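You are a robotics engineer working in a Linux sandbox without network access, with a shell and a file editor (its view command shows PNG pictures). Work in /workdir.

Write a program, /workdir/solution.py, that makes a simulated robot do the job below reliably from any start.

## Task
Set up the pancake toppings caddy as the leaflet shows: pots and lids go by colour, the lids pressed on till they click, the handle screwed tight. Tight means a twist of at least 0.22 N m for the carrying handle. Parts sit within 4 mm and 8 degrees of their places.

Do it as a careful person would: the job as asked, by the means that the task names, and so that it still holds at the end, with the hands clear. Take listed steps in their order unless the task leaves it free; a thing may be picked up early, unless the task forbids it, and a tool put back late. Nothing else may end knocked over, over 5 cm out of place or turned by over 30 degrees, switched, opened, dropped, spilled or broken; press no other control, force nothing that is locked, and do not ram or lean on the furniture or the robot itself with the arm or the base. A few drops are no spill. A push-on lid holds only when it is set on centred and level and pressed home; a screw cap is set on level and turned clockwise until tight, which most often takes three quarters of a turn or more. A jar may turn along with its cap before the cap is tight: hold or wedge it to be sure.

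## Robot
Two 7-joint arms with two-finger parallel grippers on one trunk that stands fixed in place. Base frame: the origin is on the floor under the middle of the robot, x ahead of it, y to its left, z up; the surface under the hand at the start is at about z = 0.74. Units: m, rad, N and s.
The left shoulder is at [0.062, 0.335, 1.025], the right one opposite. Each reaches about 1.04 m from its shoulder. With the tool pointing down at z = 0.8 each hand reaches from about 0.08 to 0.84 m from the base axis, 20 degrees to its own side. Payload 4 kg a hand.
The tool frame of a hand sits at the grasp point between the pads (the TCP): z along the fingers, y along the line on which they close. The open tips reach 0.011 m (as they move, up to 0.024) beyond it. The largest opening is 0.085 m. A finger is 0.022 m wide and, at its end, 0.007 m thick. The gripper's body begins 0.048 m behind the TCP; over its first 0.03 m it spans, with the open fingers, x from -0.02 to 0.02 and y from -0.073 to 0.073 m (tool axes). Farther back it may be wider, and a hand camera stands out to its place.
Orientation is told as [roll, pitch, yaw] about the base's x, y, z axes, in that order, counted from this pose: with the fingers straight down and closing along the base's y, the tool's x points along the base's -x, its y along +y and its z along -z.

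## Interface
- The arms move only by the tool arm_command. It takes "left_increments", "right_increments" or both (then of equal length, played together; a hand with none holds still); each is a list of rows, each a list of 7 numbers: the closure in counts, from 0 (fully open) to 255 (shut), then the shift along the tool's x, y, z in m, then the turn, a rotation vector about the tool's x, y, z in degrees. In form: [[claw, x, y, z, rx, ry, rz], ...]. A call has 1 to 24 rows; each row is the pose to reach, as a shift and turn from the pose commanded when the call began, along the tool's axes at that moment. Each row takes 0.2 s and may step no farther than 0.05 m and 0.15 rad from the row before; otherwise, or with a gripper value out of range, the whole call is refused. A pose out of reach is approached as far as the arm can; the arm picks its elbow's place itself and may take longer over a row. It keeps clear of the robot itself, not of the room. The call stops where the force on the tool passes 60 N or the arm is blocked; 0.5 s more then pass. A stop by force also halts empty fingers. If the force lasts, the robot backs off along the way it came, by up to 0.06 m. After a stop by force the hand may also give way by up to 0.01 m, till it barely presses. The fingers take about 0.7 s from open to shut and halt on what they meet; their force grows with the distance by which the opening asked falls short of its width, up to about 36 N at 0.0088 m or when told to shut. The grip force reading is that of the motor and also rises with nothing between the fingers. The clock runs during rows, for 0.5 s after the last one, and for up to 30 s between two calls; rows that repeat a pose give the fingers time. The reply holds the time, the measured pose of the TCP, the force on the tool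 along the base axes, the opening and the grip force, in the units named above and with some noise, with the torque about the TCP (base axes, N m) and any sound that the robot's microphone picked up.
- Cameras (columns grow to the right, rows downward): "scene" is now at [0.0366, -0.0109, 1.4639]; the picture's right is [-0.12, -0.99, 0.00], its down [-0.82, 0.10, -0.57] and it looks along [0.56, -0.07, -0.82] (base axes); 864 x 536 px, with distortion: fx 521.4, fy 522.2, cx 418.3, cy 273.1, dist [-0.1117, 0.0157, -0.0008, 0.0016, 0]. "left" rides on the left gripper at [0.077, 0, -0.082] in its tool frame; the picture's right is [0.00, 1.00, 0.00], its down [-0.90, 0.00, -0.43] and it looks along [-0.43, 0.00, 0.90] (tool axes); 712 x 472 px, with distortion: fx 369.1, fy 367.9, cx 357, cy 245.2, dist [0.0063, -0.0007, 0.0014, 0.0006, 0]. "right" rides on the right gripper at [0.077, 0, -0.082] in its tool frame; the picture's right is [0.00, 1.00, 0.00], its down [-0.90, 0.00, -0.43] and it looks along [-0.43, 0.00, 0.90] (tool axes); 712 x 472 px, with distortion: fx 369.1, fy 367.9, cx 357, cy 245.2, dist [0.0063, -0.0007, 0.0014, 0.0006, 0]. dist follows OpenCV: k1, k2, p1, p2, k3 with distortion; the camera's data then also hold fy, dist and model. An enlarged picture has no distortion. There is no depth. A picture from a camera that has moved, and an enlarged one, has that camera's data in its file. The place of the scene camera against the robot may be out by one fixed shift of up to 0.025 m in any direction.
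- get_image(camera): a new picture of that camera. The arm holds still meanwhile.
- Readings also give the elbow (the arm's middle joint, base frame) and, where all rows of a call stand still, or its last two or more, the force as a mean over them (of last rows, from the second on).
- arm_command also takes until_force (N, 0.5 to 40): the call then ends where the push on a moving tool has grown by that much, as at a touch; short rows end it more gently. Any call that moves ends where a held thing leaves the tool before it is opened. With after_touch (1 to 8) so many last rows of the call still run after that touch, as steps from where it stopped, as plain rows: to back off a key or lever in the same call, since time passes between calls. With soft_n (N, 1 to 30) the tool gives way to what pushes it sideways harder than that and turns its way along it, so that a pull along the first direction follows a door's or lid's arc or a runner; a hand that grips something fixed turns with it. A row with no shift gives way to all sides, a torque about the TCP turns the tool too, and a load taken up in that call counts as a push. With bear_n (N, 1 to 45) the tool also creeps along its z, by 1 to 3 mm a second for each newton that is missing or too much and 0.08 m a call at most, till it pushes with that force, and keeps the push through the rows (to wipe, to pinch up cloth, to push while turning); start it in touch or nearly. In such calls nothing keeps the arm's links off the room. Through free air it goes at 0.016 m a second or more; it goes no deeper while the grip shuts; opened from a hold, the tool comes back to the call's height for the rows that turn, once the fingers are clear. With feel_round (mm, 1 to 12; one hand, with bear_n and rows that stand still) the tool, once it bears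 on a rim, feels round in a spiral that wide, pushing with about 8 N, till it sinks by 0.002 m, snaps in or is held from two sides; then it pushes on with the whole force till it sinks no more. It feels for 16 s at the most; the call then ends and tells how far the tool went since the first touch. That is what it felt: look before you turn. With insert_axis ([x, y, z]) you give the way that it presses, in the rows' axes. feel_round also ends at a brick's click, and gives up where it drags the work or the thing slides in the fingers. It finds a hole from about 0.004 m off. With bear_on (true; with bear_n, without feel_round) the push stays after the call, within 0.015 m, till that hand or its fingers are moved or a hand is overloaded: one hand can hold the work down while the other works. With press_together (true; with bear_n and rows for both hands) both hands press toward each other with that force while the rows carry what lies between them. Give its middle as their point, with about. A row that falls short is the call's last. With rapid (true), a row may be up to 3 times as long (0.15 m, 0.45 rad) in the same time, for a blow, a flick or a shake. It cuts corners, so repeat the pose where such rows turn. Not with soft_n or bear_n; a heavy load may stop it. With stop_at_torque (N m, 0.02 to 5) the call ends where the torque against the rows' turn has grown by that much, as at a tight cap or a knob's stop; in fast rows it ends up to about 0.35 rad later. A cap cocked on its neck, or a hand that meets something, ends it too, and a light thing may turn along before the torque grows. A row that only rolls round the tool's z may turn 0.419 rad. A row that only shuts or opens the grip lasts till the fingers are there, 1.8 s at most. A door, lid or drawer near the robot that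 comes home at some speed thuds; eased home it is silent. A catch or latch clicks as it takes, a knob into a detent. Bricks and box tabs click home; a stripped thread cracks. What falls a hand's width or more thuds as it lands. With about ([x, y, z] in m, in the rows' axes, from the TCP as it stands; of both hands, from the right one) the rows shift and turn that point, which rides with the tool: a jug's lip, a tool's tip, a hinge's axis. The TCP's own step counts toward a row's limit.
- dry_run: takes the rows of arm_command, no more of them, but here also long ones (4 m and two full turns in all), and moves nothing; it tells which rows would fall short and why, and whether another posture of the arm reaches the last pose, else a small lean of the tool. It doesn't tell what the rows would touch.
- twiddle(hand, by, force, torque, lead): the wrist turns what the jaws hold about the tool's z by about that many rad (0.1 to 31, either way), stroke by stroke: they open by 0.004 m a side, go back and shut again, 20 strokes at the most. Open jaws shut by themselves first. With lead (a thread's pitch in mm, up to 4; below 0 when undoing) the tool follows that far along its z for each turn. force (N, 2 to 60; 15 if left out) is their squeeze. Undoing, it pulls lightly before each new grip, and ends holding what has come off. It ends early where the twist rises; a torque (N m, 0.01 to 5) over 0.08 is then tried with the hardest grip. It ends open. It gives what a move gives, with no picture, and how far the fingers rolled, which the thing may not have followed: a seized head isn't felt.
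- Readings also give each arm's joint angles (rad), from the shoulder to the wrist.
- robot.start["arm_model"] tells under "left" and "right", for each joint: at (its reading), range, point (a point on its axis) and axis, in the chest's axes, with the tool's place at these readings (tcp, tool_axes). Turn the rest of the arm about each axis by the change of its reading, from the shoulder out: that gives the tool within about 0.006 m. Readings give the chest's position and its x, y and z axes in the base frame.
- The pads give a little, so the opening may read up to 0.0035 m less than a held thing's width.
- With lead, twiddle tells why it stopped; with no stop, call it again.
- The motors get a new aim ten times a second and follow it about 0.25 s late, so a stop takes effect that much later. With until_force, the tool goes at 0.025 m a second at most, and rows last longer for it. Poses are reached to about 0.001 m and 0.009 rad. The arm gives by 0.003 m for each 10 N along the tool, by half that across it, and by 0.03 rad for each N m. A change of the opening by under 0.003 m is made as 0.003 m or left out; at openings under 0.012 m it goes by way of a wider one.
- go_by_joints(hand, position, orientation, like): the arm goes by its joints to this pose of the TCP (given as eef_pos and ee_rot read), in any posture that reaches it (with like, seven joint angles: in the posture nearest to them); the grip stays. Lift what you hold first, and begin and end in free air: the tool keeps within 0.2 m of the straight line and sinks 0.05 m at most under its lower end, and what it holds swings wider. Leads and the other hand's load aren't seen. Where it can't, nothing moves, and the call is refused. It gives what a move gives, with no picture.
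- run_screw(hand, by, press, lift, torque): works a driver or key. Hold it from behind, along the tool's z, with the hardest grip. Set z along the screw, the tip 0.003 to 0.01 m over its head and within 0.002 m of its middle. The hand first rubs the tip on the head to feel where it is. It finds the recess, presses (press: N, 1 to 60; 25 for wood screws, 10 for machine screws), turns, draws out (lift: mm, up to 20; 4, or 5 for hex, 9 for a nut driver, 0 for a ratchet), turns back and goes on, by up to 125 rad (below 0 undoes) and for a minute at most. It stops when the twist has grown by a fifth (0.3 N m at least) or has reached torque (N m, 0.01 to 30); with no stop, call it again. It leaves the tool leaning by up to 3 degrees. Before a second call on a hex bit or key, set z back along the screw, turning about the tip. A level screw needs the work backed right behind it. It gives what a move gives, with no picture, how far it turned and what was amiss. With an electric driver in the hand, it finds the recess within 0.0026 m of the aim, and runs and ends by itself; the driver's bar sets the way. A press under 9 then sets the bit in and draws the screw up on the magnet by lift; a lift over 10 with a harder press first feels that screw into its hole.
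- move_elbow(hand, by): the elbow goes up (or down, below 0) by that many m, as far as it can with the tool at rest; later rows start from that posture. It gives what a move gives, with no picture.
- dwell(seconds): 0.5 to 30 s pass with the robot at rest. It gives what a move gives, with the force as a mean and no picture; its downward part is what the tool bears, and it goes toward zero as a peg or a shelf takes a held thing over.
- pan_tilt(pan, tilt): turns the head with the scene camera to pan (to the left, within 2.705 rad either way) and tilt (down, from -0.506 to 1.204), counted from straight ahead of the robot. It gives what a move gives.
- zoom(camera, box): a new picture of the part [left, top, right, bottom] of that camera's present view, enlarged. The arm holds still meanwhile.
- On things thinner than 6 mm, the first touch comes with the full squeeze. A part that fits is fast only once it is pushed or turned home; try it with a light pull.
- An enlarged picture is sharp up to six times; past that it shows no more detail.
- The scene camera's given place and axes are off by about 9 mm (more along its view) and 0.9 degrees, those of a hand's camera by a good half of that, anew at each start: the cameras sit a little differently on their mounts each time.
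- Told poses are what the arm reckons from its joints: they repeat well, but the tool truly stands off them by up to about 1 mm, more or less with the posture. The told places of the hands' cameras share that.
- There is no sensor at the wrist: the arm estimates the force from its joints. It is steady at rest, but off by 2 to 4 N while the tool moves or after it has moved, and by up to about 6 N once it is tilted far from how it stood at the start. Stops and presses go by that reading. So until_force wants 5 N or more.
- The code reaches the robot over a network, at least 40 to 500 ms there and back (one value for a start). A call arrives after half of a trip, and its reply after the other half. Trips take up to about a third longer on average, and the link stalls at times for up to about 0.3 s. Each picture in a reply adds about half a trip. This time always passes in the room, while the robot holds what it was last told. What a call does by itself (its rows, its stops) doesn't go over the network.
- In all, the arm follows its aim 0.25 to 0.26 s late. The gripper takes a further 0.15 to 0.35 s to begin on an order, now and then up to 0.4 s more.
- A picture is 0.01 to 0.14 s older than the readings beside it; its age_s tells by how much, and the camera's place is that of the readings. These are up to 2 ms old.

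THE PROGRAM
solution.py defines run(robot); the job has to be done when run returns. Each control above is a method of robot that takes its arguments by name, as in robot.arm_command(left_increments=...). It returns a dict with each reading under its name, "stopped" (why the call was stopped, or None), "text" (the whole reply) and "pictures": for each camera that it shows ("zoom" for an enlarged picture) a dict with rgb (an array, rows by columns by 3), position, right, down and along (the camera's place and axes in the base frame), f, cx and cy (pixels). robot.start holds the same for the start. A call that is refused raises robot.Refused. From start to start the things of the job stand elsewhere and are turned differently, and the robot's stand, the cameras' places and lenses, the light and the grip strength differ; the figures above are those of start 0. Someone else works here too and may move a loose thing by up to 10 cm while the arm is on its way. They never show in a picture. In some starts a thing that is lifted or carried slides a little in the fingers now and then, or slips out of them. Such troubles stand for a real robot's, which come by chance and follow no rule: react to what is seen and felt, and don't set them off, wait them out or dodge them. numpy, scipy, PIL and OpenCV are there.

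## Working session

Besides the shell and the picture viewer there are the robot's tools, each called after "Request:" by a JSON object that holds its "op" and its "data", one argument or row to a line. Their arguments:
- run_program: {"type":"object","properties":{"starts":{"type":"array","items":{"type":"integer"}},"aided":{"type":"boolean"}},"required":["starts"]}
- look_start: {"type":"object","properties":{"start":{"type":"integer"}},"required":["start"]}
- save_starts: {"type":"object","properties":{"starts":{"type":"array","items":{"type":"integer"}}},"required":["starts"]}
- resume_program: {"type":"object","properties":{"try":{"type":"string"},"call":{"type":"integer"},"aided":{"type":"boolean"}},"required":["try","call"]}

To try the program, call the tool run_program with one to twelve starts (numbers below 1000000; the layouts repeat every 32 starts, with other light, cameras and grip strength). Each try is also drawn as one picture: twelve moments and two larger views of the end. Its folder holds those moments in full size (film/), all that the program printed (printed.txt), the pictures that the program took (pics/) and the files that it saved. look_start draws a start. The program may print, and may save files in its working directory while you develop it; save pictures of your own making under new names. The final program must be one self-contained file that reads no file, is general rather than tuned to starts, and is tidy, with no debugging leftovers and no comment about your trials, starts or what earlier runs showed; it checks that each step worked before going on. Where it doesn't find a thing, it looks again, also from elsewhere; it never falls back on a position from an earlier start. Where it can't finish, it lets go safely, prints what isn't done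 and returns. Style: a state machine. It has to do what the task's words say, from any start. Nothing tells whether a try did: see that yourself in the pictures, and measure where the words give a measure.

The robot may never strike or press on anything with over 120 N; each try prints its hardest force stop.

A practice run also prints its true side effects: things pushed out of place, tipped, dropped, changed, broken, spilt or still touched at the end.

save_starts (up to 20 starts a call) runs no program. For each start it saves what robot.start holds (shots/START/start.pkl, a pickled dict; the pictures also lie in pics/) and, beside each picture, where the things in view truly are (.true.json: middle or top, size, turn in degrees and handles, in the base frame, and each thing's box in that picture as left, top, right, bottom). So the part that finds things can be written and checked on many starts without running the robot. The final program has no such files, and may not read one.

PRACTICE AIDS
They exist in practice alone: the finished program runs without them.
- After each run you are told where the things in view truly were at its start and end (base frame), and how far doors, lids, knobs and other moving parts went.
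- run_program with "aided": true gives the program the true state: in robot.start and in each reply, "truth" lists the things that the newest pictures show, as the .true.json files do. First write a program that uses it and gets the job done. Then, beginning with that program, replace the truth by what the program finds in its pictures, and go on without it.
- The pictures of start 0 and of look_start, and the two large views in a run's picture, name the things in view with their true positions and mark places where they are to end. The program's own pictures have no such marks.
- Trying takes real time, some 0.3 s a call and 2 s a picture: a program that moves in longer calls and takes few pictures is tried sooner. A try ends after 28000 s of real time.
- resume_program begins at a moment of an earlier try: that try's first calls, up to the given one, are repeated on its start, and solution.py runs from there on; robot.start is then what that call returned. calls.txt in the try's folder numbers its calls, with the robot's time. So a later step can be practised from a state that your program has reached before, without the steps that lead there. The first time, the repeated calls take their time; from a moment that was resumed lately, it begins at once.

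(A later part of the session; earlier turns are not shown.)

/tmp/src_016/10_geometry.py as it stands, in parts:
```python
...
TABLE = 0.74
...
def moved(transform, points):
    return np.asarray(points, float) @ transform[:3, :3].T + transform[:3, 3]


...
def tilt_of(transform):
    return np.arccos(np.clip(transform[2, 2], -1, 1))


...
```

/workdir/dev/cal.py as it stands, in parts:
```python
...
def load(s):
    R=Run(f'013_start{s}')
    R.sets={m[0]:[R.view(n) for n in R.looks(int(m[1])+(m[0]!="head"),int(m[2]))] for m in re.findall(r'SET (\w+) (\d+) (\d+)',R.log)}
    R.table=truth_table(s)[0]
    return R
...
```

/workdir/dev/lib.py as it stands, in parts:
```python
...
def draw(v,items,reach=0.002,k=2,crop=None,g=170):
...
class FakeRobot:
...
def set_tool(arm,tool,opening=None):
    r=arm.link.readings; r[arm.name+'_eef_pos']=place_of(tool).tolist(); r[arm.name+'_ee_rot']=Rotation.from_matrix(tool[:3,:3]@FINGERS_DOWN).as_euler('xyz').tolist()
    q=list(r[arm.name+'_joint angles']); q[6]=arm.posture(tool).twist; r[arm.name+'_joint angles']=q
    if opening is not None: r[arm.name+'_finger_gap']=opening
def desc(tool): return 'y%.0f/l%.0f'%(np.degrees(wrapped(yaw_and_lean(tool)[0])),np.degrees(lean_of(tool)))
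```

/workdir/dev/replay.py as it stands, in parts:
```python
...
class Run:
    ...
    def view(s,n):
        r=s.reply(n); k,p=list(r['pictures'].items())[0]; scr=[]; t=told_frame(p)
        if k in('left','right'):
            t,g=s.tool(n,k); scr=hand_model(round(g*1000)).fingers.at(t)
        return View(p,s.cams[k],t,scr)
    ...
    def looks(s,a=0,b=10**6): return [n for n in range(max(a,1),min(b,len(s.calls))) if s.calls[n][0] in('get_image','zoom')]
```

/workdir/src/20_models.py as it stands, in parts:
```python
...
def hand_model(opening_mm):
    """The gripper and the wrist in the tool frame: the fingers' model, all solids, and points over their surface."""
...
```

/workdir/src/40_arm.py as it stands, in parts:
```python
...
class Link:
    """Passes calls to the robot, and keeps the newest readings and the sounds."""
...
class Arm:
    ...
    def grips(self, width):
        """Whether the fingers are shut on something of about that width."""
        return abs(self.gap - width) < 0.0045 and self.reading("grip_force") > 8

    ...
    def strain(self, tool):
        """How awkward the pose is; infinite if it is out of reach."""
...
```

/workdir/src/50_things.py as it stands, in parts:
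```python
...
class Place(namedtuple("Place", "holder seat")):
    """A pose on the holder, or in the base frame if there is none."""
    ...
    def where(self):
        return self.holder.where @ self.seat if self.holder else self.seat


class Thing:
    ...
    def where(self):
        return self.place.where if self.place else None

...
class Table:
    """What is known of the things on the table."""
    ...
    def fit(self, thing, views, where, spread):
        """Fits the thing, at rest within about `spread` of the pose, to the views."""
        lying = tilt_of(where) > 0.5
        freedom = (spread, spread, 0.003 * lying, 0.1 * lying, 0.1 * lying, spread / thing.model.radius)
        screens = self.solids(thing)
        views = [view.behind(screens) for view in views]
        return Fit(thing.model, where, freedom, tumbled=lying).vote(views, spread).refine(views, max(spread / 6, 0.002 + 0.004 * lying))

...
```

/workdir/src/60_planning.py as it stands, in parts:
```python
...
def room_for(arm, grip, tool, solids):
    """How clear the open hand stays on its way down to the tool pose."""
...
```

```bash
cd /workdir && for f in dev/build.sh dev/debug.py dev/drops.py dev/edit.py dev/show.sh dev/replay.py dev/lib.py dev/t18.py; do echo "#### $f"; cat $f; done; cat /tmp/cfg.py; ls runs/017_start1 | head -50
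```

```text
#### dev/build.sh
#!/bin/bash
# build.sh [extra files...]  -> solution.py
cd /workdir; cat src/*.py "$@" > solution.py; python3 -c "import ast;ast.parse(open('/workdir/solution.py').read())"
#### dev/debug.py


# ---- development hooks ----
import pickle, time, traceback
np.set_printoptions(precision=4, suppress=True, linewidth=200)
_LOG = open("log.txt", "w", buffering=1); _REC = open("replies.pkl", "wb"); _G = {"n": 0, "truth": {}, "job": None}
_NAMES = {"cooler": "marble cooler", "deck": "caddy deck", "ice pack": "ice pack", "spoon": "topping spoon", "handle": "carrying handle", "red pot": "cranberry pot",
          "green pot": "chives pot", "yellow pot": "apple sauce pot", "blue pot": "sour cream pot", **{c + " lid": c + " pot lid" for c in CORNERS}}
def log(*a): print("%d|%.0f" % (_G["n"], _G["job"].link.readings["clock"] if _G["job"] else 0), *a, file=_LOG)
def mm(x): return "(" + " ".join("%.1f" % (v * 1000) for v in x) + ")"
def delta(a, b): return mm(place_of(b) - place_of(a)) + "%.1fd" % np.degrees(length(to_step(inverse(a) @ b)[3:]))
def terr(thing, where):
    ts = _G["truth"].get(_NAMES.get(thing.name))
    if not ts: return ""
    c = moved(where, thing.model.middle); t = min(ts, key=lambda t: length(np.array(t["centre"]) - c))
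    if tilt_of(where) > 0.1 or t.get("tilt", 0) > 5: return "C" + mm(c - t["centre"]) + " tilt %.0f/%s z%.0f" % (np.degrees(tilt_of(where)), t.get("tilt"), (t["centre"][2] - TABLE) * 1000)
    t = min(ts, key=lambda t: length(np.array(t["centre"][:2]) - where[:2, 3]))
    return "T" + mm(np.r_[where[:2, 3] - t["centre"][:2], where[2, 3] - t["foot_top_z"][0]]) + ("" if thing.model.round else "%.1fd" % (np.degrees(wrapped(2 * (bearing(where[:2, 0]) - np.radians(t["yaw"])))) / 2))
def _strip(r): return {**r, "pictures": {k: {a: b for a, b in p.items() if a != "rgb"} for k, p in (r.get("pictures") or {}).items()}}
_call = Link.call
def _logged_call(self, control, **k):
    _G["n"] += 1
    try: r = _call(self, control, **k)
    except Trouble:
        pickle.dump((control, k, None), _REC); raise
    pickle.dump((control, k, _strip(r)), _REC); _REC.flush()
    if r.get("pictures") and r.get("truth"):
        _G["truth"] = {}
        for t in r["truth"]: _G["truth"].setdefault(t["name"], []).append(t)
    heard = r["text"].partition("heard:")[2].strip()[:60]
    st = r.get("stopped")
    if control == "twiddle": log("   twiddle", r.get("fingers rolled"), r.get("strokes"), st, r[k["hand"] + "_eef_pos"], r[k["hand"] + "_wrist_torque"])
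    elif st or heard or "feel_round" in k: log("   ", control, "STOP" if st else "", "touch" if st and "as much as was asked" in st else st or "", heard, r["text"].partition("first touch:")[2][:32].replace("\n", " ") + r["text"][:0] if "feel_round" in k else "")
    return r
Link.call = _logged_call
def _wrap(cls, name, after):
    f = getattr(cls, name)
    def g(self, *a, **k):
        r = f(self, *a, **k); after(self, r, *a, **k); return r
    setattr(cls, name, g)
_fit = Table.fit
def _logged_fit(self, thing, views, where, spread):
    f = _fit(self, thing, views, where, spread)
    import sys
    who = sys._getframe(1).f_code.co_name
    if who in ("confirm", "release", "measure_holder", "inspect") or who == "review" and f.support < 0.6 * thing.enough and f.in_sight > 20:
        log("  fit", who[:4], thing.name, "%.2f/%d" % (f.support, f.in_sight), delta(where, f.where), terr(thing, f.where))
    return f
Table.fit = _logged_fit
def _cands(self, r, thing, views, around=None, radius=None):
    import sys
    if sys._getframe(2).f_code.co_name != "calibrate_hand": log("  cand", thing.name, radius, *["%.2f/%d@%s%s" % (f.support, f.in_sight, mm(f.where[:2, 3]), terr(thing, f.where) if i == 0 else "") for i, f in enumerate(r[:3])])
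_wrap(Table, "candidates", _cands)
def _exam(self, r, part, views, around, radius):
    log("  exam", part.name, radius, mm(around[:2]), r, *([mm(part.middle), terr(part, part.where)] if r else [[(t["centre"], t.get("tilt")) for t in _G["truth"].get(_NAMES.get(part.name), [])][:4]]))
_wrap(Table, "examine", _exam)
_wrap(Table, "measure_spin", lambda self, r, spoon, views: log("  spin", r, "%.1f" % np.degrees(bearing(spoon.where[:, 0])), "true", [t["yaw"] for t in _G["truth"].get("topping spoon", []) if length(np.array(t["centre"]) - spoon.middle) < 0.02]))
def _mount(camera): return "[" + " ".join("%.2f" % (v * 1000) for v in to_step(camera.mount)) + "]"
_ch = calibrate_hand
def calibrate_hand(arm, views, table):
    r = _ch(arm, views, table); log("  calib True", _mount(arm.camera), *[t.name + terr(t, t.where) for t in r]); return r
_chd = calibrate_head
def calibrate_head(view, table, seen):
    _chd(view, table, seen); log("  calib True", _mount(view.camera))
def _state(name):
    f = getattr(Job, name)
    def g(self):
        _G["job"] = self; t0 = time.process_time(); p = self.plan
        extra = ""
        if name == "approach":
            t = self.grip_pose(); extra = "%s cost %.1f w%.0f yaw %.0f lean %.0f final %s from %s to %s" % (p.arm.name, p.cost, p.grip.width * 1000, np.degrees(wrapped(yaw_and_lean(t)[0])), np.degrees(lean_of(t)), p.final, mm(self.part.middle), mm(place_of(p.goal.where)))
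        if name in ("carry",): extra = "held " + delta(inverse(p.grip.tool), self.held) + " gap %.1f" % (p.arm.gap * 1000)
        if name in ("release", "screw", "press") and self.held is not None: extra = "at " + delta(p.goal.where, p.arm.tool @ self.held) + " F%s" % p.arm.reading("ft_force")
        if name in ("choose", "recover"):
            T = self.table
            pickle.dump(dict(cams=[(c.mount, c.told_mount, c.white) for c in (self.arms[0].camera, self.arms[1].camera, self.head.camera)],
                things=[(t.place and (T.things.index(t.holder) if t.holder else None, t.place.seat), getattr(t, "done", None), self.troubles[t]) for t in T.things],
                openings=[a.opening for a in self.arms], part=self.part and T.things.index(self.part), state=name, model=self.link.robot.start.get("arm_model"), shoulders=[a.shoulder for a in self.arms]), open("state_%d_%s.pkl" % (_G["n"], name), "wb"))
        log(name.upper(), self.part.name if self.part else "", extra)
        try: return f(self)
        except Trouble as e:
            log("TROUBLE", e); raise
        finally:
            if time.process_time() - t0 > 8: log("  cpu %.0f" % (time.process_time() - t0))
    setattr(Job, name, g)
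for _s in State:
    if _s.value: _state(_s.value)
_mh = Job.measure_hold
def _logged_mh(self):
    h = self.held; _mh(self)
    if h is not self.held: log("  SLID", delta(h, self.held))
    log("  hold", terr(self.part, self.plan.arm.tool @ self.held))
Job.measure_hold = _logged_mh
_wrap(Arm, "lean", lambda self, r, *a, **k: log("  lean sank %.1f" % (r * 1000), "h %.1f" % (_G["job"].height() * 1000) if _G["job"].held is not None else ""))
_run = run
def run(robot):
    pickle.dump(_strip(robot.start), _REC)
    try: _run(robot)
    except Exception:
        log("CRASH", traceback.format_exc()); raise
    log("END")
#### dev/drops.py


# ---- practice drops: the gripper is opened in mid-carry ----
_rng = np.random.default_rng(); _travel = Job.travel
def _dropping(self, arm, goal):
    part = self.part
    if self.held is None or arm is not self.plan.arm or apart(arm.tool, goal) < 0.08 or self.troubles[part] or getattr(part, "dropped", False):
        return _travel(self, arm, goal)
    part.dropped = True
    if _rng.random() > DROP.get(part.step, 0): return _travel(self, arm, goal)
    way = route(arm, goal, arm.hand.skin, moved(self.held, part.model.skin), self.table.solids())
    poses, last = [], arm.tool
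    for t in way: poses += between(last, t, 0.03, 0.14); last = t
    cut = int(len(poses) * _rng.uniform(*DROP.get("range", (0.1, 1.0))))
    head, tail = poses[:max(cut - 12, 0)], poses[max(cut - 12, 0):cut + 4]
    if head: arm.move(head, step=0.031, angle_step=0.141)
    back = inverse(arm.tool); first_open = max(min(cut, 12) - 2, 0)
    claw = lambda w: float(np.clip(round(255 * (1 - w / FULL_OPENING)), 0, 255))
    rows = [[claw(arm.opening if i < first_open else self.plan.grip.width + 0.008), *s[:3].tolist(), *np.degrees(s[3:]).tolist()] for i, s in enumerate(to_step(back @ t) for t in tail)]
    self.link.call("arm_command", **{arm.name + "_increments": rows}); arm.command([arm.tool] * 3); arm.set_opening(arm.opening)
    log("DROPPED", part.name, "%d/%d" % (cut, len(poses)), mm(place_of(poses[min(cut, len(poses) - 1)] @ self.held)))
    raise Trouble("practice drop")
Job.travel = _dropping
#### dev/edit.py
def sub(path, old, new, count=1):
    p='/workdir/src/'+path; s=open(p).read()
    assert s.count(old)>=1, (path, old)
    assert count!=1 or s.count(old)==1, ('many', path, old)
    open(p,'w').write(s.replace(old,new))
def between(path, start, end, new):
    p='/workdir/src/'+path; s=open(p).read(); a=s.index(start); b=s.index(end,a+1) if end else len(s)
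    open(p,'w').write(s[:a]+new+s[b:])
#### dev/show.sh
#!/bin/bash
# show.sh run from to [grep -v pattern]
awk -F'|' -v a=$2 -v b=$3 '$1+0>=a && $1+0<=b' /workdir/runs/$1/log.txt | grep -vE "${4:-CHOOSE|GRASP|INSERT|STOP touch|cpu}" | sed -E 's/^([0-9]+)\|[0-9]+ +/\1 /; s/fit conf/c/' | cut -c1-150
#### dev/replay.py
"""replay.py run_dir : exec helpers; load(run) -> calls list; view(run,n) -> View with the calibration of that run"""
exec(open('/workdir/dev/lib.py').read())
import re
class Run:
    def __init__(s,name):
        s.d='/workdir/runs/'+name; f=open(s.d+'/replies.pkl','rb'); s.start=pickle.load(f); s.calls=[None]
        while True:
            try: s.calls.append(pickle.load(f))
            except Exception: break
        s.log=open(s.d+'/log.txt').read(); m=re.findall(r'calib True \[([^\]]*)\]',s.log)[-3:]
        s.cams={}
        for i,k in enumerate(('left','right','scene')):
            p=dict(s.start['pictures'][k],rgb=cv2.imread(s.d+f'/pics/000_{k}.png')[...,::-1])
            s.cams[k]=Camera(p,told_frame(p) if i==2 else toolpose(s.start,k))
            if len(m)==3: s.cams[k].mount=from_step(np.array(m[i].split(),float)/1000)
        s.cams['zoom']=s.cams.get('scene')
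        s.files=dict(zip(s.looks(),sorted((f for f in glob.glob(s.d+'/pics/*.png') if '/000_' not in f),key=lambda f:int(os.path.basename(f).split('_')[0]))))
    def reply(s,n):
        r=dict(s.calls[n][2]); r['pictures']={k:dict(p,rgb=cv2.imread(s.files[n])[...,::-1].copy()) for k,p in r['pictures'].items()}
        return r
    def tool(s,n,h):
        while h+'_eef_pos' not in s.calls[n][2]: n-=1
        return toolpose(s.calls[n][2],h),s.calls[n][2][h+'_finger_gap']
    def view(s,n):
        r=s.reply(n); k,p=list(r['pictures'].items())[0]; scr=[]; t=told_frame(p)
        if k in('left','right'):
            t,g=s.tool(n,k); scr=hand_model(round(g*1000)).fingers.at(t)
        return View(p,s.cams[k],t,scr)
    def truth(s,n): return truth_of(s.calls[n][2].get('truth',[]))
    def looks(s,a=0,b=10**6): return [n for n in range(max(a,1),min(b,len(s.calls))) if s.calls[n][0] in('get_image','zoom')]
#### dev/lib.py
import pickle,glob,json,sys,os
sys.path.insert(0,'/workdir/dev')
from mont import mont
for _f in sorted(glob.glob('/workdir/src/*.py')): exec(compile(open(_f).read(),_f,'exec'))
from scipy.optimize import least_squares
np.set_printoptions(precision=4,suppress=True,linewidth=200)
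def yaw_of(w): return bearing(w[:2,0])
def pic(r): return list(r['pictures'].values())[0]
def bgr(v,g=170): return np.clip(v.rgb*g,0,255).astype(np.uint8)[...,::-1].copy()
def draw(v,items,reach=0.002,k=2,crop=None,g=170):
    im=cv2.resize(bgr(v,g),None,fx=k,fy=k,interpolation=cv2.INTER_CUBIC); allp=[]
    for outlines,where in items:
        t=trace(v,outlines,where,reach); pp=v.project(moved(where,t.points)); allp+=list(pp)
        for a,b,f in zip(pp,t.pixels,t.found):
            if f: cv2.circle(im,tuple(((b+0.5)*k*16-8).astype(int)),16,(0,255,0),-1,cv2.LINE_AA,4)
            cv2.circle(im,tuple(((a+0.5)*k*16-8).astype(int)),12,(255,0,255) if f else (0,0,255),-1,cv2.LINE_AA,4)
    if crop and allp:
        lo=np.maximum(np.min(allp,0)-crop,0)*k; hi=(np.max(allp,0)+crop)*k; im=im[int(lo[1]):int(hi[1]),int(lo[0]):int(hi[0])]
    return im
def paramfit(make,x0,views,reaches=(0.004,0.002,0.001,0.001)):
    """make(x)->(outlines,where); coordinate fit by distance of found pixels to hulls"""
    x=np.array(x0,float)
    for reach in reaches:
        ol,w=make(x); obs=[]
        for v in views:
            for i,o in enumerate(ol):
                if o.colour is None: continue
                sub=[p if j==i else p._replace(colour=None) for j,p in enumerate(ol)]
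                t=trace(v,sub,w,reach); obs.append((v,i,t.pixels[t.found]))
        def res(x):
            ol,w=make(x); out=[]
            for v,i,px in obs:
                if len(px)==0: continue
                c,_=v.hull(moved(w,ol[i].points)); n,_=outward_normals(c)
                out.append((px@n.T-np.sum(c*n,1)).max(1)*apart(v.frame,w)/v.focal[0]*1000)
            return np.concatenate(out+[(x-np.array(x0))*30])
        s=least_squares(res,x,loss='cauchy',f_scale=reach*300,x_scale=0.001,diff_step=None,jac='3-point' if 0 else (lambda x: np.array([(res(x+e)-res(x-e))/2e-4 for e in np.eye(len(x))*1e-4]).T),max_nfev=8); x=s.x
    print('n',len(s.fun),'mad mm',np.median(np.abs(s.fun)))
    return x
def toolpose(r,h): return pose(r[h+'_eef_pos'],Rotation.from_euler('xyz',r[h+'_ee_rot']).as_matrix()@FINGERS_DOWN)
def rectify(v,where,lo,hi,z,res=0.00025,axes=(0,1,2),grid=0.01,g=170):
    xs=np.arange(lo[0],hi[0],res); ys=np.arange(hi[1],lo[1],-res); X,Y=np.meshgrid(xs,ys)
    P=np.zeros(X.shape+(3,)); P[...,axes[0]]=X; P[...,axes[1]]=Y; P[...,axes[2]]=z
    px=v.project(moved(where,P)).astype(np.float32)
    im=np.clip(cv2.remap(v.rgb,px[...,0],px[...,1],cv2.INTER_CUBIC)*g,0,255).astype(np.uint8)[...,::-1].copy()
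    if grid:
        o=im.copy()
        for x in np.arange(np.ceil(lo[0]/grid),hi[0]/grid)*grid:
            u=int(round((x-lo[0])/res)); cv2.line(o,(u,0),(u,len(ys)),(255,255,0),1); cv2.putText(im,f'{x*1000:.0f}',(u+1,len(ys)-3),0,0.35,(0,0,255),1)
        for y in np.arange(np.ceil(lo[1]/grid),hi[1]/grid)*grid:
            u=int(round((hi[1]-y)/res)); cv2.line(o,(0,u),(len(xs),u),(255,255,0),1); cv2.putText(im,f'{y*1000:.0f}',(0,u-1),0,0.35,(0,0,255),1)
        im=cv2.addWeighted(im,0.7,o,0.3,0)
    return im
NAMES={'red':'cranberry','green':'chives','yellow':'apple sauce','blue':'sour cream'}
def truth_of(lst):
    truth={}
    for t in lst: truth.setdefault(t['name'],[]).append(level(t['centre'][:2]+[t['foot_top_z'][0]],np.radians(t['yaw'])))
    return truth
def survey(s,calibrate=True):
    d=f'/workdir/runs/00{5 if 1<=s<=8 else 6}_start{s}'
    r=pickle.load(open(d+'/scene.pkl','rb')); p=pic(r); cam=Camera(p,told_frame(p)); v=View(p,cam,told_frame(p),[]); T=truth_of(r['truth'])
    zp=json.load(open(d+'/pics/006_zoom.json')); zp['rgb']=cv2.imread(d+'/pics/006_zoom.png')[...,::-1]; z=View(zp,cam,told_frame(zp),[])
    if calibrate:
        th=[(LIDS[c],T[c+' pot lid'][0]) for c in NAMES if c+' pot lid' in T]+[(DECK,T['caddy deck'][0])]+[(ICE_PACK,w) for w in T['ice pack']]
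        fits=[]
        for m,w in th:
            g=Fit(m,w,np.array([.03,.03,.001,0,0,.03*(not m.round)])).refine([v],.035)
            if g.support>0.5: f=Fit(m,w,np.zeros(6)); f.traces=g.traces; fits.append(f)
        adjust(fits,0.04,cam)
    return v,z,T
class FakeRobot:
    class Refused(Exception): pass
    def __init__(s,n): s.start=pickle.load(open(f'/workdir/shots/{n}/start.pkl','rb'))
def truth_table(s):
    """Table filled from truth (handle, leaflet from the pictures)"""
    v,z,T=survey(s); t=Table()
    t.put(t.cooler,T['marble cooler'][0]); t.put(t.deck,T['caddy deck'][0])
    sp=T['topping spoon']; r=sp[0].copy(); r[:3,3]=np.mean([place_of(w) for w in sp],0); r[2,3]=TABLE; t.put(t.rack,r)
    for p,w in zip(t.parts[:2],T['ice pack']): t.put(p,w)
    for p in t.parts:
        c=p.name.split()[0]
        if p.name.endswith('pot'): t.put(p,T[NAMES[c]+' pot'][0])
        if p.name.endswith('lid'): t.put(p,T[c+' pot lid'][0])
    t.put(t.leaflet,t.candidates(t.leaflet,[v])[0].where)
    t.put(t.parts[3],pickle.load(open('/workdir/dev/handles.pkl','rb'))[s])
    return t,v,z,T

def set_tool(arm,tool,opening=None):
    r=arm.link.readings; r[arm.name+'_eef_pos']=place_of(tool).tolist(); r[arm.name+'_ee_rot']=Rotation.from_matrix(tool[:3,:3]@FINGERS_DOWN).as_euler('xyz').tolist()
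    q=list(r[arm.name+'_joint angles']); q[6]=arm.posture(tool).twist; r[arm.name+'_joint angles']=q
    if opening is not None: r[arm.name+'_finger_gap']=opening
def desc(tool): return 'y%.0f/l%.0f'%(np.degrees(wrapped(yaw_and_lean(tool)[0])),np.degrees(lean_of(tool)))
#### dev/t18.py
exec(open('/workdir/dev/lib.py').read())
import time
for s in map(int,sys.argv[1:]):
    t,v,z,T=truth_table(s); L=Link(FakeRobot(s)); arms=[Arm(L,n) for n in('left','right')]; out=[]; tmax=0; im=np.full((700,1200,3),255,np.uint8)
    def px(p): return np.int32(np.c_[600-np.array(p)[:,1]*1000,1000-np.array(p)[:,0]*1000])
    for so in t.solids(): cv2.polylines(im,[cv2.convexHull(px(so.points))],True,(160,160,160))
    for a in arms: set_tool(a,a.home)
    for part in t.parts:
        for k in range(4):
            t0=time.process_time()
            p=plan_transfer(t,arms,part)
            if not p: out.append("!!noplan "+part.name); break
            a=p.arm; pick=part.where@p.way@p.grip.tool; put=p.goal.where@p.grip.tool; txt='%s:%s'%(part.name[0]+part.name[-3:],a.name[0].upper())
            try:
                set_tool(a,a.tool,p.grip.width+p.grip.slack)
                over=a.in_reach(shift(z=0.07)@pick); route(a,over,a.hand.skin,np.zeros((0,3)),t.solids())
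                set_tool(a,pick,p.grip.width); load=moved(inverse(p.grip.tool),part.model.skin)
                set_tool(a,shift(z=0.025 if not part.holder else part.entry)@pick)
                t0=time.process_time()
                w=route(a,shift(z=part.entry if p.goal.holder else 0.02)@put,a.hand.skin,load,t.solids(part)); tmax=max(tmax,time.process_time()-t0)
                hs=[moved(x,load)[:,2].min()-TABLE for x in w]; txt+=' n%d h%.0f/%.0f'%(len(w),np.mean(hs)*1000,max(hs)*1000)
                P=px([place_of(x) for x in w]); cv2.polylines(im,[P],False,(0,0,0))
                for q,h in zip(P,hs): cv2.circle(im,tuple(q),4,(0,int(np.clip(300-h*2500,0,255)),int(np.clip(h*2500-60,0,255))),-1)
            except Trouble as e: txt+=' !!'+str(e)
            set_tool(a,shift(z=0.07)@put)
            part.place=p.goal; out.append(txt)
            if p.final: part.done=True; break
        if part is t.deck and part.done:
            t.cooler.place=Place(None,t.cooler.where@part.place.seat@shift(z=-DECK_HEIGHT)); part.place=Place(t.cooler,shift(z=DECK_HEIGHT))
    print(s,'%.1fs'%tmax,' | '.join(out)); cv2.imwrite(f'/tmp/r{s}.png',im)
DROP = {2: 0.3, 3: 0.4, 4: 0.4, 5: 0.3, 6: 0.3, 7: 0.6}
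calls.txt
film
film.png
log.txt
pics
printed.txt
replies.pkl
solution.py
state_121_choose.pkl
state_151_choose.pkl
state_180_choose.pkl
state_207_choose.pkl
state_227_choose.pkl
state_248_choose.pkl
state_273_choose.pkl
state_295_choose.pkl
state_323_choose.pkl
state_352_choose.pkl
state_365_recover.pkl
state_384_choose.pkl
state_38_choose.pkl
state_415_choose.pkl
state_446_choose.pkl
state_480_choose.pkl
state_511_choose.pkl
state_523_recover.pkl
state_541_choose.pkl
state_567_choose.pkl
state_568_recover.pkl
state_584_choose.pkl
state_585_recover.pkl
state_601_choose.pkl
state_602_recover.pkl
state_618_choose.pkl
state_625_recover.pkl
state_644_choose.pkl
state_645_recover.pkl
state_65_choose.pkl
state_661_choose.pkl
state_662_recover.pkl
state_678_choose.pkl
state_679_recover.pkl
state_695_choose.pkl
state_696_recover.pkl
state_712_choose.pkl
state_95_choose.pkl
```

```bash
cd /workdir && cat >> dev/replay.py <<'EOF'

def load_state(run,name):
    """Table and arms as they were at a saved state"""
    st=pickle.load(open(f'/workdir/runs/{run}/state_{name}.pkl','rb')); t=Table()
    for th,(pl,done,_) in zip(t.things,st['things']):
        th.place=pl and Place(t.things[pl[0]] if pl[0] is not None else None,pl[1])
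        if done is not None: th.done=done
    L=Link(FakeRobot(0)); arms=[Arm(L,n) for n in('left','right')]
    for a,s in zip(arms,st['shoulders']): a.shoulder=s; set_tool(a,a.home)
    return t,arms,(t.things[st['part']] if st['part'] else None)
EOF
cat > dev/t44.py <<'EOF'
exec(open('/workdir/dev/replay.py').read())
t,arms,part=load_state(sys.argv[1],sys.argv[2])
for part in t.parts[-4:]:
    if part.done or part.holder: continue
    print(part.where, np.degrees(tilt_of(part.where)))
    solids=t.solids(part)
    for a in arms:
        for g in part.grips[6:]:
            tool=part.where@g.tool
            print(a.name,desc(tool),'strain %.1f'%a.strain(tool),'room %.4f'%room_for(a,g,tool,solids), 'low %.4f'%(moved(tool,hand_model(23).skin)[:,2].min()-TABLE))
EOF
python3 dev/t44.py 017_start1 567_choose; dev/show.sh 017_start1 511 570
```

```text
[[-0.4204  0.0256 -0.907   0.7053]
 [-0.9073 -0.0119  0.4203  0.3363]
 [ 0.      0.9996  0.0283  0.7445]
 [ 0.      0.      0.      1.    ]] 88.38080045474304
left y-25/l53 strain inf room -0.0162 low -0.0054
left y-25/l123 strain inf room -0.7467 low -0.2489
left y155/l123 strain inf room -0.7467 low -0.2489
left y155/l53 strain inf room 0.0086 low 0.0029
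left y-25/l41 strain inf room 0.0086 low 0.0029
left y-25/l135 strain inf room -0.9102 low -0.3034
left y155/l135 strain inf room -0.9102 low -0.3034
left y155/l41 strain inf room 0.0086 low 0.0029
left y-25/l29 strain inf room 0.0086 low 0.0029
left y-25/l147 strain inf room -1.0324 low -0.3441
left y155/l147 strain inf room -1.0324 low -0.3441
left y155/l29 strain inf room 0.0086 low 0.0029
right y-25/l53 strain inf room -0.0162 low -0.0054
right y-25/l123 strain inf room -0.7467 low -0.2489
right y155/l123 strain inf room -0.7467 low -0.2489
right y155/l53 strain inf room 0.0086 low 0.0029
right y-25/l41 strain inf room 0.0086 low 0.0029
right y-25/l135 strain inf room -0.9102 low -0.3034
right y155/l135 strain inf room -0.9102 low -0.3034
right y155/l41 strain inf room 0.0086 low 0.0029
right y-25/l29 strain inf room 0.0086 low 0.0029
right y-25/l147 strain inf room -1.0324 low -0.3441
right y155/l147 strain inf room -1.0324 low -0.3441
right y155/l29 strain inf room 0.0086 low 0.0029
511 c deck 0.94/297 (-0.3 -0.5 -0.0)0.1d T(-0.6 0.4 -0.5)0.0d
511 spin True 68.3 true [68.0]
512 APPROACH spoon left cost 1.4 w11 yaw 99 lean 0 final True from (744.2 344.5 809.3) to (559.8 85.1 754.0)
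514 c spoon rack 0.85/350 (0.3 0.2 0.0)0.0d 
517 c spoon rack 0.91/254 (-0.4 -0.1 0.0)0.1d 
517 c spoon rack 0.85/626 (0.2 0.0 0.0)0.0d 
520 CARRY spoon held (-0.0 0.0 -0.2)0.0d gap 10.8
523 DROPPED spoon 3/26 (688.1 368.2 802.1)
523 TROUBLE practice drop
523 RECOVER spoon 
525 SURVEY spoon 
527 c leaflet 0.92/181 (0.2 0.0 0.0)0.1d 
527 c spoon rack 0.98/123 (-0.8 -0.3 -0.0)0.2d 
527 c deck 0.88/147 (0.8 -0.1 -0.0)0.0d T(0.2 0.2 -0.5)0.0d
527 cand spoon None 0.89/44@(706.4 338.0)C(-0.6 0.7 -0.6) tilt 88/90 z6 0.60/45@(425.1 -561.6) 0.58/45@(369.1 -563.2)
534 exam spoon 0.2 (650.4 362.7) True (650.6 362.1 744.3) C(-0.4 0.1 -1.7) tilt 85/90 z6
541 exam spoon 0.06 (650.6 362.1) True (649.7 362.1 746.3) C(-1.3 0.1 0.3) tilt 88/90 z6
542 APPROACH spoon left cost 1.5 w11 yaw 99 lean 0 final True from (751.1 295.0 809.3) to (560.6 84.9 754.0)
544 c spoon rack 0.84/364 (0.9 0.0 0.0)0.1d 
551 c spoon rack 0.83/265 (-0.6 0.5 0.0)0.0d 
551 c spoon rack 0.85/628 (0.5 -1.1 0.0)0.1d 
554 CARRY spoon held (0.7 0.0 -0.3)0.0d gap 10.8
557 hold T(-0.3 0.5 -0.2)0.3d
557 c deck 0.85/167 (-0.3 0.1 -0.0)0.1d T(-0.1 0.4 -0.5)-0.1d
561 lean sank 0.0 h 0.1
561 RELEASE spoon at (0.2 -0.2 0.1)0.2d F[-0.4 -1.1  1. ]
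567 c deck 0.85/436 (-0.5 -0.3 0.0)0.1d T(-0.6 0.1 -0.5)-0.3d
567 spin True 69.2 true [69.0]
568 TROUBLE no grip gets it to its place
568 RECOVER spoon 
568 SURVEY spoon 
570 c leaflet 0.86/181 (0.1 0.2 0.0)0.1d 
570 c spoon rack 0.98/127 (-0.9 0.5 -0.0)0.2d 
570 c deck 0.86/142 (0.8 0.1 -0.0)0.3d T(0.2 0.2 -0.5)0.0d
570 cand spoon None 0.89/44@(706.3 338.1)C(-0.8 0.7 -0.6) tilt 88/90 z6 0.67/45@(369.4 -562.6) 0.57/46@(338.7 -562.4)
```

```bash
cd /workdir && grep -nE "TROUBLE|DROPPED" runs/017_start8/log.txt | head -30; grep -E "cand deck|cand marb|cand cooler" runs/017_start8/log.txt | head -12 | cut -c1-200
```

```text
84:113|203 DROPPED deck 1/17 (448.6 288.9 790.3)
85:113|203 TROUBLE practice drop
160:237|454 TROUBLE it is no longer between the fingers
194:280|548 TROUBLE it is no longer between the fingers
389:633|1190 DROPPED spoon 11/30 (455.6 279.4 768.0)
390:633|1190 TROUBLE practice drop
404:695|1352 TROUBLE the deck is nowhere to be seen
419:755|1511 TROUBLE the deck is nowhere to be seen
434:815|1668 TROUBLE the deck is nowhere to be seen
449:875|1825 TROUBLE the deck is nowhere to be seen
464:934|1979 TROUBLE the deck is nowhere to be seen
479:995|2141 TROUBLE the deck is nowhere to be seen
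494:1054|2296 TROUBLE the deck is nowhere to be seen
509:1115|2457 TROUBLE the deck is nowhere to be seen
524:1174|2612 TROUBLE the deck is nowhere to be seen
4|9   cand deck None 0.87/199@(456.3 297.8)T(12.3 -2.2 0.0)0.1d 0.14/184@(462.4 -332.8)
4|9   cand cooler None 0.73/410@(571.3 -3.5)T(17.3 -3.5 0.0)-0.1d 0.72/410@(571.2 -3.5) 0.73/410@(570.6 -3.5)
117|210   cand deck None 0.87/200@(444.9 298.5)T(-0.1 -0.5 -0.0)-0.4d
241|462   cand deck None 0.83/179@(555.5 0.9)T(1.5 -0.1 -0.5)-0.1d 0.10/197@(417.9 -302.2)
242|462   cand deck 0.04 0.97/393@(554.0 0.3)T(-0.0 -0.7 -0.5)-0.1d
285|558   cand deck None 0.85/179@(555.5 0.9)T(1.5 -0.1 -0.5)-0.1d 0.10/197@(414.9 -306.8)
286|558   cand deck 0.04 0.98/393@(554.0 0.3)T(-0.0 -0.7 -0.5)-0.1d
638|1201   cand deck None
645|1219   cand deck 0.2
651|1233   cand deck 0.2
660|1263   cand deck 0.2
667|1284   cand deck 0.2
```

```bash
cd /workdir && dev/show.sh 017_start8 200 330 "STOP touch|cpu|cand|c leaf|c spoon r|INSERT"; cat > dev/t45.py <<'EOF'
exec(open('/workdir/dev/replay.py').read())
R=Run('017_start8'); print(R.looks(225,285))
t,arms,part=load_state('017_start8','237_recover')
ims=[]
for n in R.looks(225,237)[-2:]:
    v=R.view(n); f=t.fit(part,[v],part.where,0.004); print(n,f.support,f.in_sight,f.matched)
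    ims.append(draw(v,[(f.outlines,f.frame)],k=1))
cv2.imwrite('/tmp/a.png',np.hstack(ims))
EOF
python3 dev/t45.py
```

```text
200 APPROACH handle right cost 8.9 w36 yaw -180 lean 27 final False from (480.0 -200.0 755.9) to (480.0 200.0 740.0)
208 exam handle 0.06 (480.0 -200.0) True (480.7 -199.7 756.0) 
210 c handle 0.82/78 (-1.8 -0.5 -1.4)0.6d 
210 GRASP handle 
213 c handle 1.00/30 (0.3 0.1 0.5)0.6d 
213 c handle 0.86/108 (0.7 -0.1 0.1)0.2d 
216 CARRY handle held (0.1 0.0 -0.7)0.0d gap 36.1
218 hold 
223 lean sank 0.1 h -1.1
223 RELEASE handle at (-0.1 0.5 -1.1)0.1d F[-2.1  1.7  0.8]
225 CHOOSE handle 
226 APPROACH handle left cost 0.0 w36 yaw 165 lean 0 final True from (480.0 200.0 772.0) to (554.1 0.7 813.5)
230 c handle 0.89/65 (-1.4 0.0 -0.0)0.0d 
230 GRASP handle 
237 c handle 0.00/111 (0.0 -0.0 0.0)0.0d 
237 TROUBLE it is no longer between the fingers
237 RECOVER handle 
239 SURVEY handle 
241 c leaflet 0.91/178 (0.1 0.0 0.0)0.1d 
241 c spoon rack 0.98/110 (-0.1 -0.0 -0.0)0.2d 
252 exam handle 0.2 (421.0 122.7) True (420.5 122.3 756.3) 
259 exam handle 0.06 (420.5 122.3) True (420.0 122.7 756.2) 
263 CHOOSE handle 
264 APPROACH handle left cost 8.9 w36 yaw -127 lean 27 final False from (420.0 122.7 756.2) to (480.0 -200.0 740.0)
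271 exam handle 0.06 (420.0 122.7) True (420.0 122.7 756.3) 
273 c handle 0.79/82 (0.2 -0.6 -0.8)0.0d 
273 GRASP handle 
280 c handle 0.38/95 (0.0 0.3 0.5)0.6d 
280 TROUBLE it is no longer between the fingers
280 RECOVER handle 
282 SURVEY handle 
285 c leaflet 0.96/178 (0.0 0.1 0.0)0.1d 
285 c spoon rack 0.99/110 (-0.0 0.1 -0.0)0.1d 
296 exam handle 0.2 (421.0 122.7) True (420.2 122.3 756.5) 
303 exam handle 0.06 (420.2 122.3) True (420.2 122.5 756.1) 
307 CHOOSE handle 
308 APPROACH handle left cost 8.9 w36 yaw -127 lean 27 final False from (420.2 122.5 756.1) to (480.0 -200.0 740.0)
315 exam handle 0.06 (420.2 122.5) True (420.2 122.7 756.3) 
317 c handle 0.83/82 (-0.2 -0.5 -0.9)0.4d 
317 GRASP handle 
324 c handle 0.83/95 (1.7 0.8 -2.6)4.2d 
324 c handle 0.82/176 (-1.3 -0.3 2.9)3.7d 
327 CARRY handle held (0.5 0.0 -1.3)0.0d gap 35.6
329 hold 
[226, 230, 237, 241, 242, 243, 244, 245, 246, 248, 250, 252, 254, 256, 259, 260, 261, 262, 263, 264, 266, 269, 271, 273, 280]
226 0.5 36 18
230 0.8923076923076924 65 58Traceback (most recent call last):
  File "/workdir/dev/t45.py", line 8, in <module>
    cv2.imwrite('/tmp/a.png',np.hstack(ims))
                             ~~~~~~~~~^^^^^
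    return _nx.concatenate(arrs, 1, dtype=dtype, casting=casting)
           ~~~~~~~~~~~~~~~^^^^^^^^^^^^^^^^^^^^^^^^^^^^^^^^^^^^^^^
ValueError: all the input array dimensions except for the concatenation axis must match exactly, but along dimension 0, the array at index 0 has size 536 and the array at index 1 has size 472
```

View /tmp/a.png

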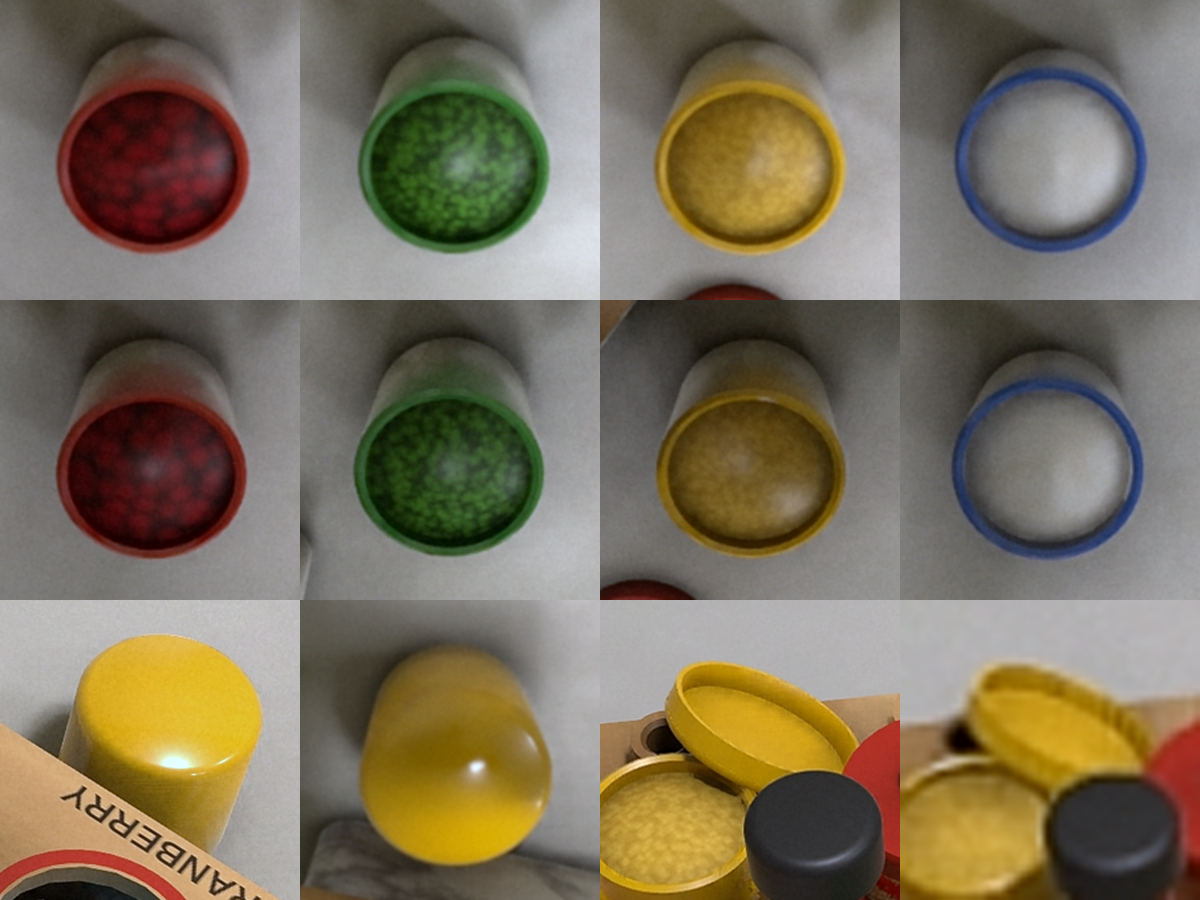

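```bash
cd /workdir && cat > dev/t45.py <<'EOF'
exec(open('/workdir/dev/replay.py').read())
R=Run('017_start8')
t,arms,part=load_state('017_start8','280_recover')
ims=[]
for n in (273,280):
    v=R.view(n); f=t.fit(part,[v],part.where,0.004); print(n,f.support,f.in_sight,f.matched)
    ims.append(draw(v,[(f.outlines,f.frame)],k=1))
cv2.imwrite('/tmp/a.png',np.hstack(ims))
EOF
python3 dev/t45.py
```

```text
273 0.7926829268292683 82 65
280 0.37659234724929536 95 62
```

View /tmp/a.png

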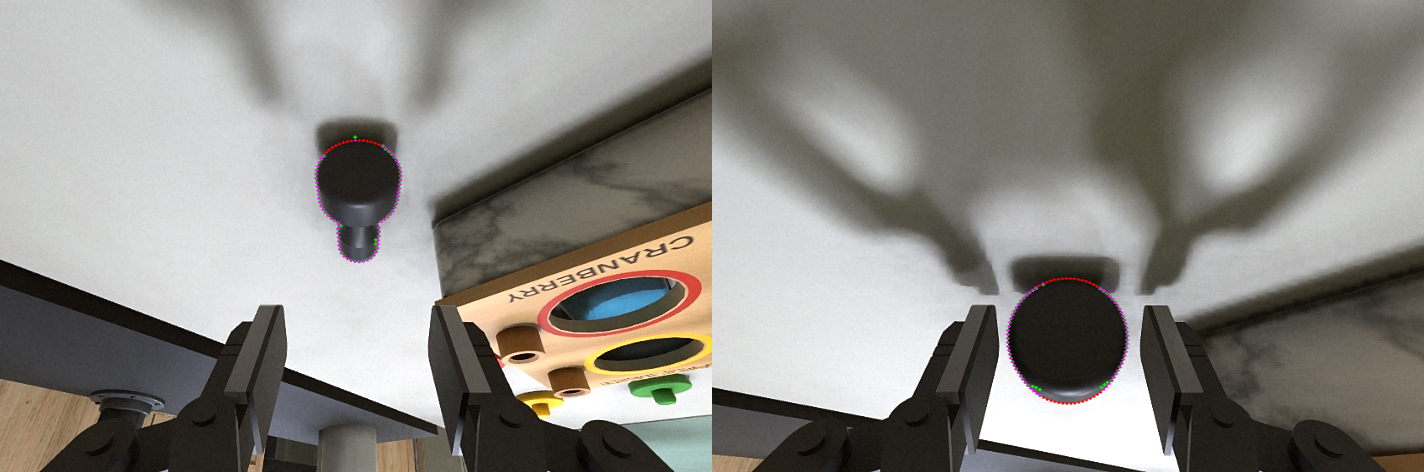

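```bash
cd /workdir && cat >> dev/t45.py <<'EOF'
for x in (340,356,370):
    print(np.round(v.rgb[270:292,x].mean(-1),2))
print(np.round(v.rgb[388:410,356].mean(-1),2))
EOF
python3 dev/t45.py; grep -h "c[a-z]* handle" runs/01[3-7]*/log.txt | grep "fit conf" | awk '{print $5}' | tr '\n' ' '
```

```text
273 0.7926829268292683 82 65
280 0.37659234724929536 95 62
[0.24 0.22 0.19 0.21 0.2  0.19 0.17 0.17 0.17 0.19 0.19 0.12 0.1  0.12 0.12 0.15 0.16 0.16 0.15 0.16 0.18 0.18]
[0.23 0.22 0.2  0.2  0.18 0.16 0.14 0.12 0.2  0.16 0.11 0.11 0.12 0.16 0.17 0.16 0.16 0.18 0.18 0.17 0.16 0.16]
[0.24 0.22 0.2  0.19 0.18 0.16 0.15 0.14 0.12 0.17 0.23 0.13 0.11 0.13 0.14 0.16 0.17 0.16 0.16 0.18 0.17 0.16]
[0.25 0.32 0.43 0.62 0.87 1.09 1.12 0.92 0.72 0.61 0.6  0.62 0.63 0.62 0.55 1.32 1.48 1.47 1.48 1.48 1.49 1.49]
0.98/45 0.85/84 0.81/123 0.82/209 0.87/82 0.85/93 0.86/174 0.99/70 1.00/124 0.99/193 0.93/45 0.86/83 0.85/121 0.83/206 0.86/83 0.86/97 0.86/181 0.97/65 0.99/112 0.98/176 0.94/36 0.79/85 0.77/124 0.76/211 0.86/63 0.93/103 0.89/166 1.00/36 0.64/205 0.53/91 0.54/149 0.51/239 0.81/64 0.86/110 0.84/174 1.00/28 0.66/97 0.73/103 0.67/200 0.67/86 0.82/136 0.75/223 0.97/62 0.97/103 0.98/165 1.00/35 1.00/35 0.95/38 0.82/80 0.88/90 0.85/169 1.00/61 1.00/100 0.99/162 0.96/46 0.90/78 0.99/90 0.93/169 0.92/63 0.95/104 0.94/167 0.58/43 0.89/84 0.72/101 0.80/185 0.82/67 0.89/119 0.82/187 0.98/45 0.86/81 0.88/93 0.88/173 0.95/61 0.98/100 0.98/161 0.94/31 0.51/86 0.73/138 0.66/225 0.97/62 0.99/105 0.98/166 0.94/36 0.92/36 0.72/79 0.91/87 0.82/167 1.00/61 0.99/99 0.97/159 0.83/36 0.73/70 0.98/85 0.86/153 0.92/62 0.97/103 0.95/165 0.69/32 0.83/75 0.90/94 0.88/169 0.90/61 0.97/104 0.94/164 1.00/32 0.78/87 0.83/117 0.77/203 0.85/78 1.00/33 0.89/114 0.88/65 0.96/112 0.93/177 0.67/24 0.68/99 0.71/156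 0.68/257 0.85/79 0.83/89 0.84/172 0.92/65 0.00/111 0.80/199 0.68/88 0.79/128 0.75/215 0.97/62 0.98/106 0.98/168 1.00/27 0.67/96 0.77/107 0.72/203 0.70/87 0.81/137 0.78/227 0.97/62 1.00/103 0.98/164 0.98/45 0.86/83 0.79/123 0.80/208 0.86/83 0.81/89 0.82/171 1.00/67 1.00/124 0.81/191 0.96/45 0.76/84 0.83/122 0.80/206 0.89/82 0.88/97 0.88/179 0.98/65 1.00/111 0.99/177 1.00/35 0.92/86 0.96/100 0.94/184 0.92/65 0.96/111 0.95/175 0.56/43 0.89/83 0.72/101 0.79/185 0.97/64 0.97/109 0.98/173 0.89/45 0.85/81 0.89/92 0.88/171 0.98/61 1.00/99 0.99/161 0.94/36 0.77/78 0.89/81 0.83/159 0.98/61 0.99/99 0.98/161 1.00/36 0.65/206 0.53/92 0.62/151 0.56/245 0.78/64 0.86/108 0.83/172 0.88/84 0.78/120 0.83/206 0.85/82 0.95/92 0.90/177 1.00/68 1.00/123 0.98/191 0.80/80 0.92/90 0.86/169 0.98/60 0.99/99 0.99/161 0.57/87 0.74/140 0.65/228 1.00/76 0.91/89 0.95/166 0.90/61 0.97/101 0.95/163 0.74/87 0.84/116 0.80/201 0.82/78 1.00/30 0.86/108 0.89/65 0.00/111 0.79/82 0.38/95 0.83/82 0.83/95 0.82/176 0.97/61 0.98/103 0.98/164 
```

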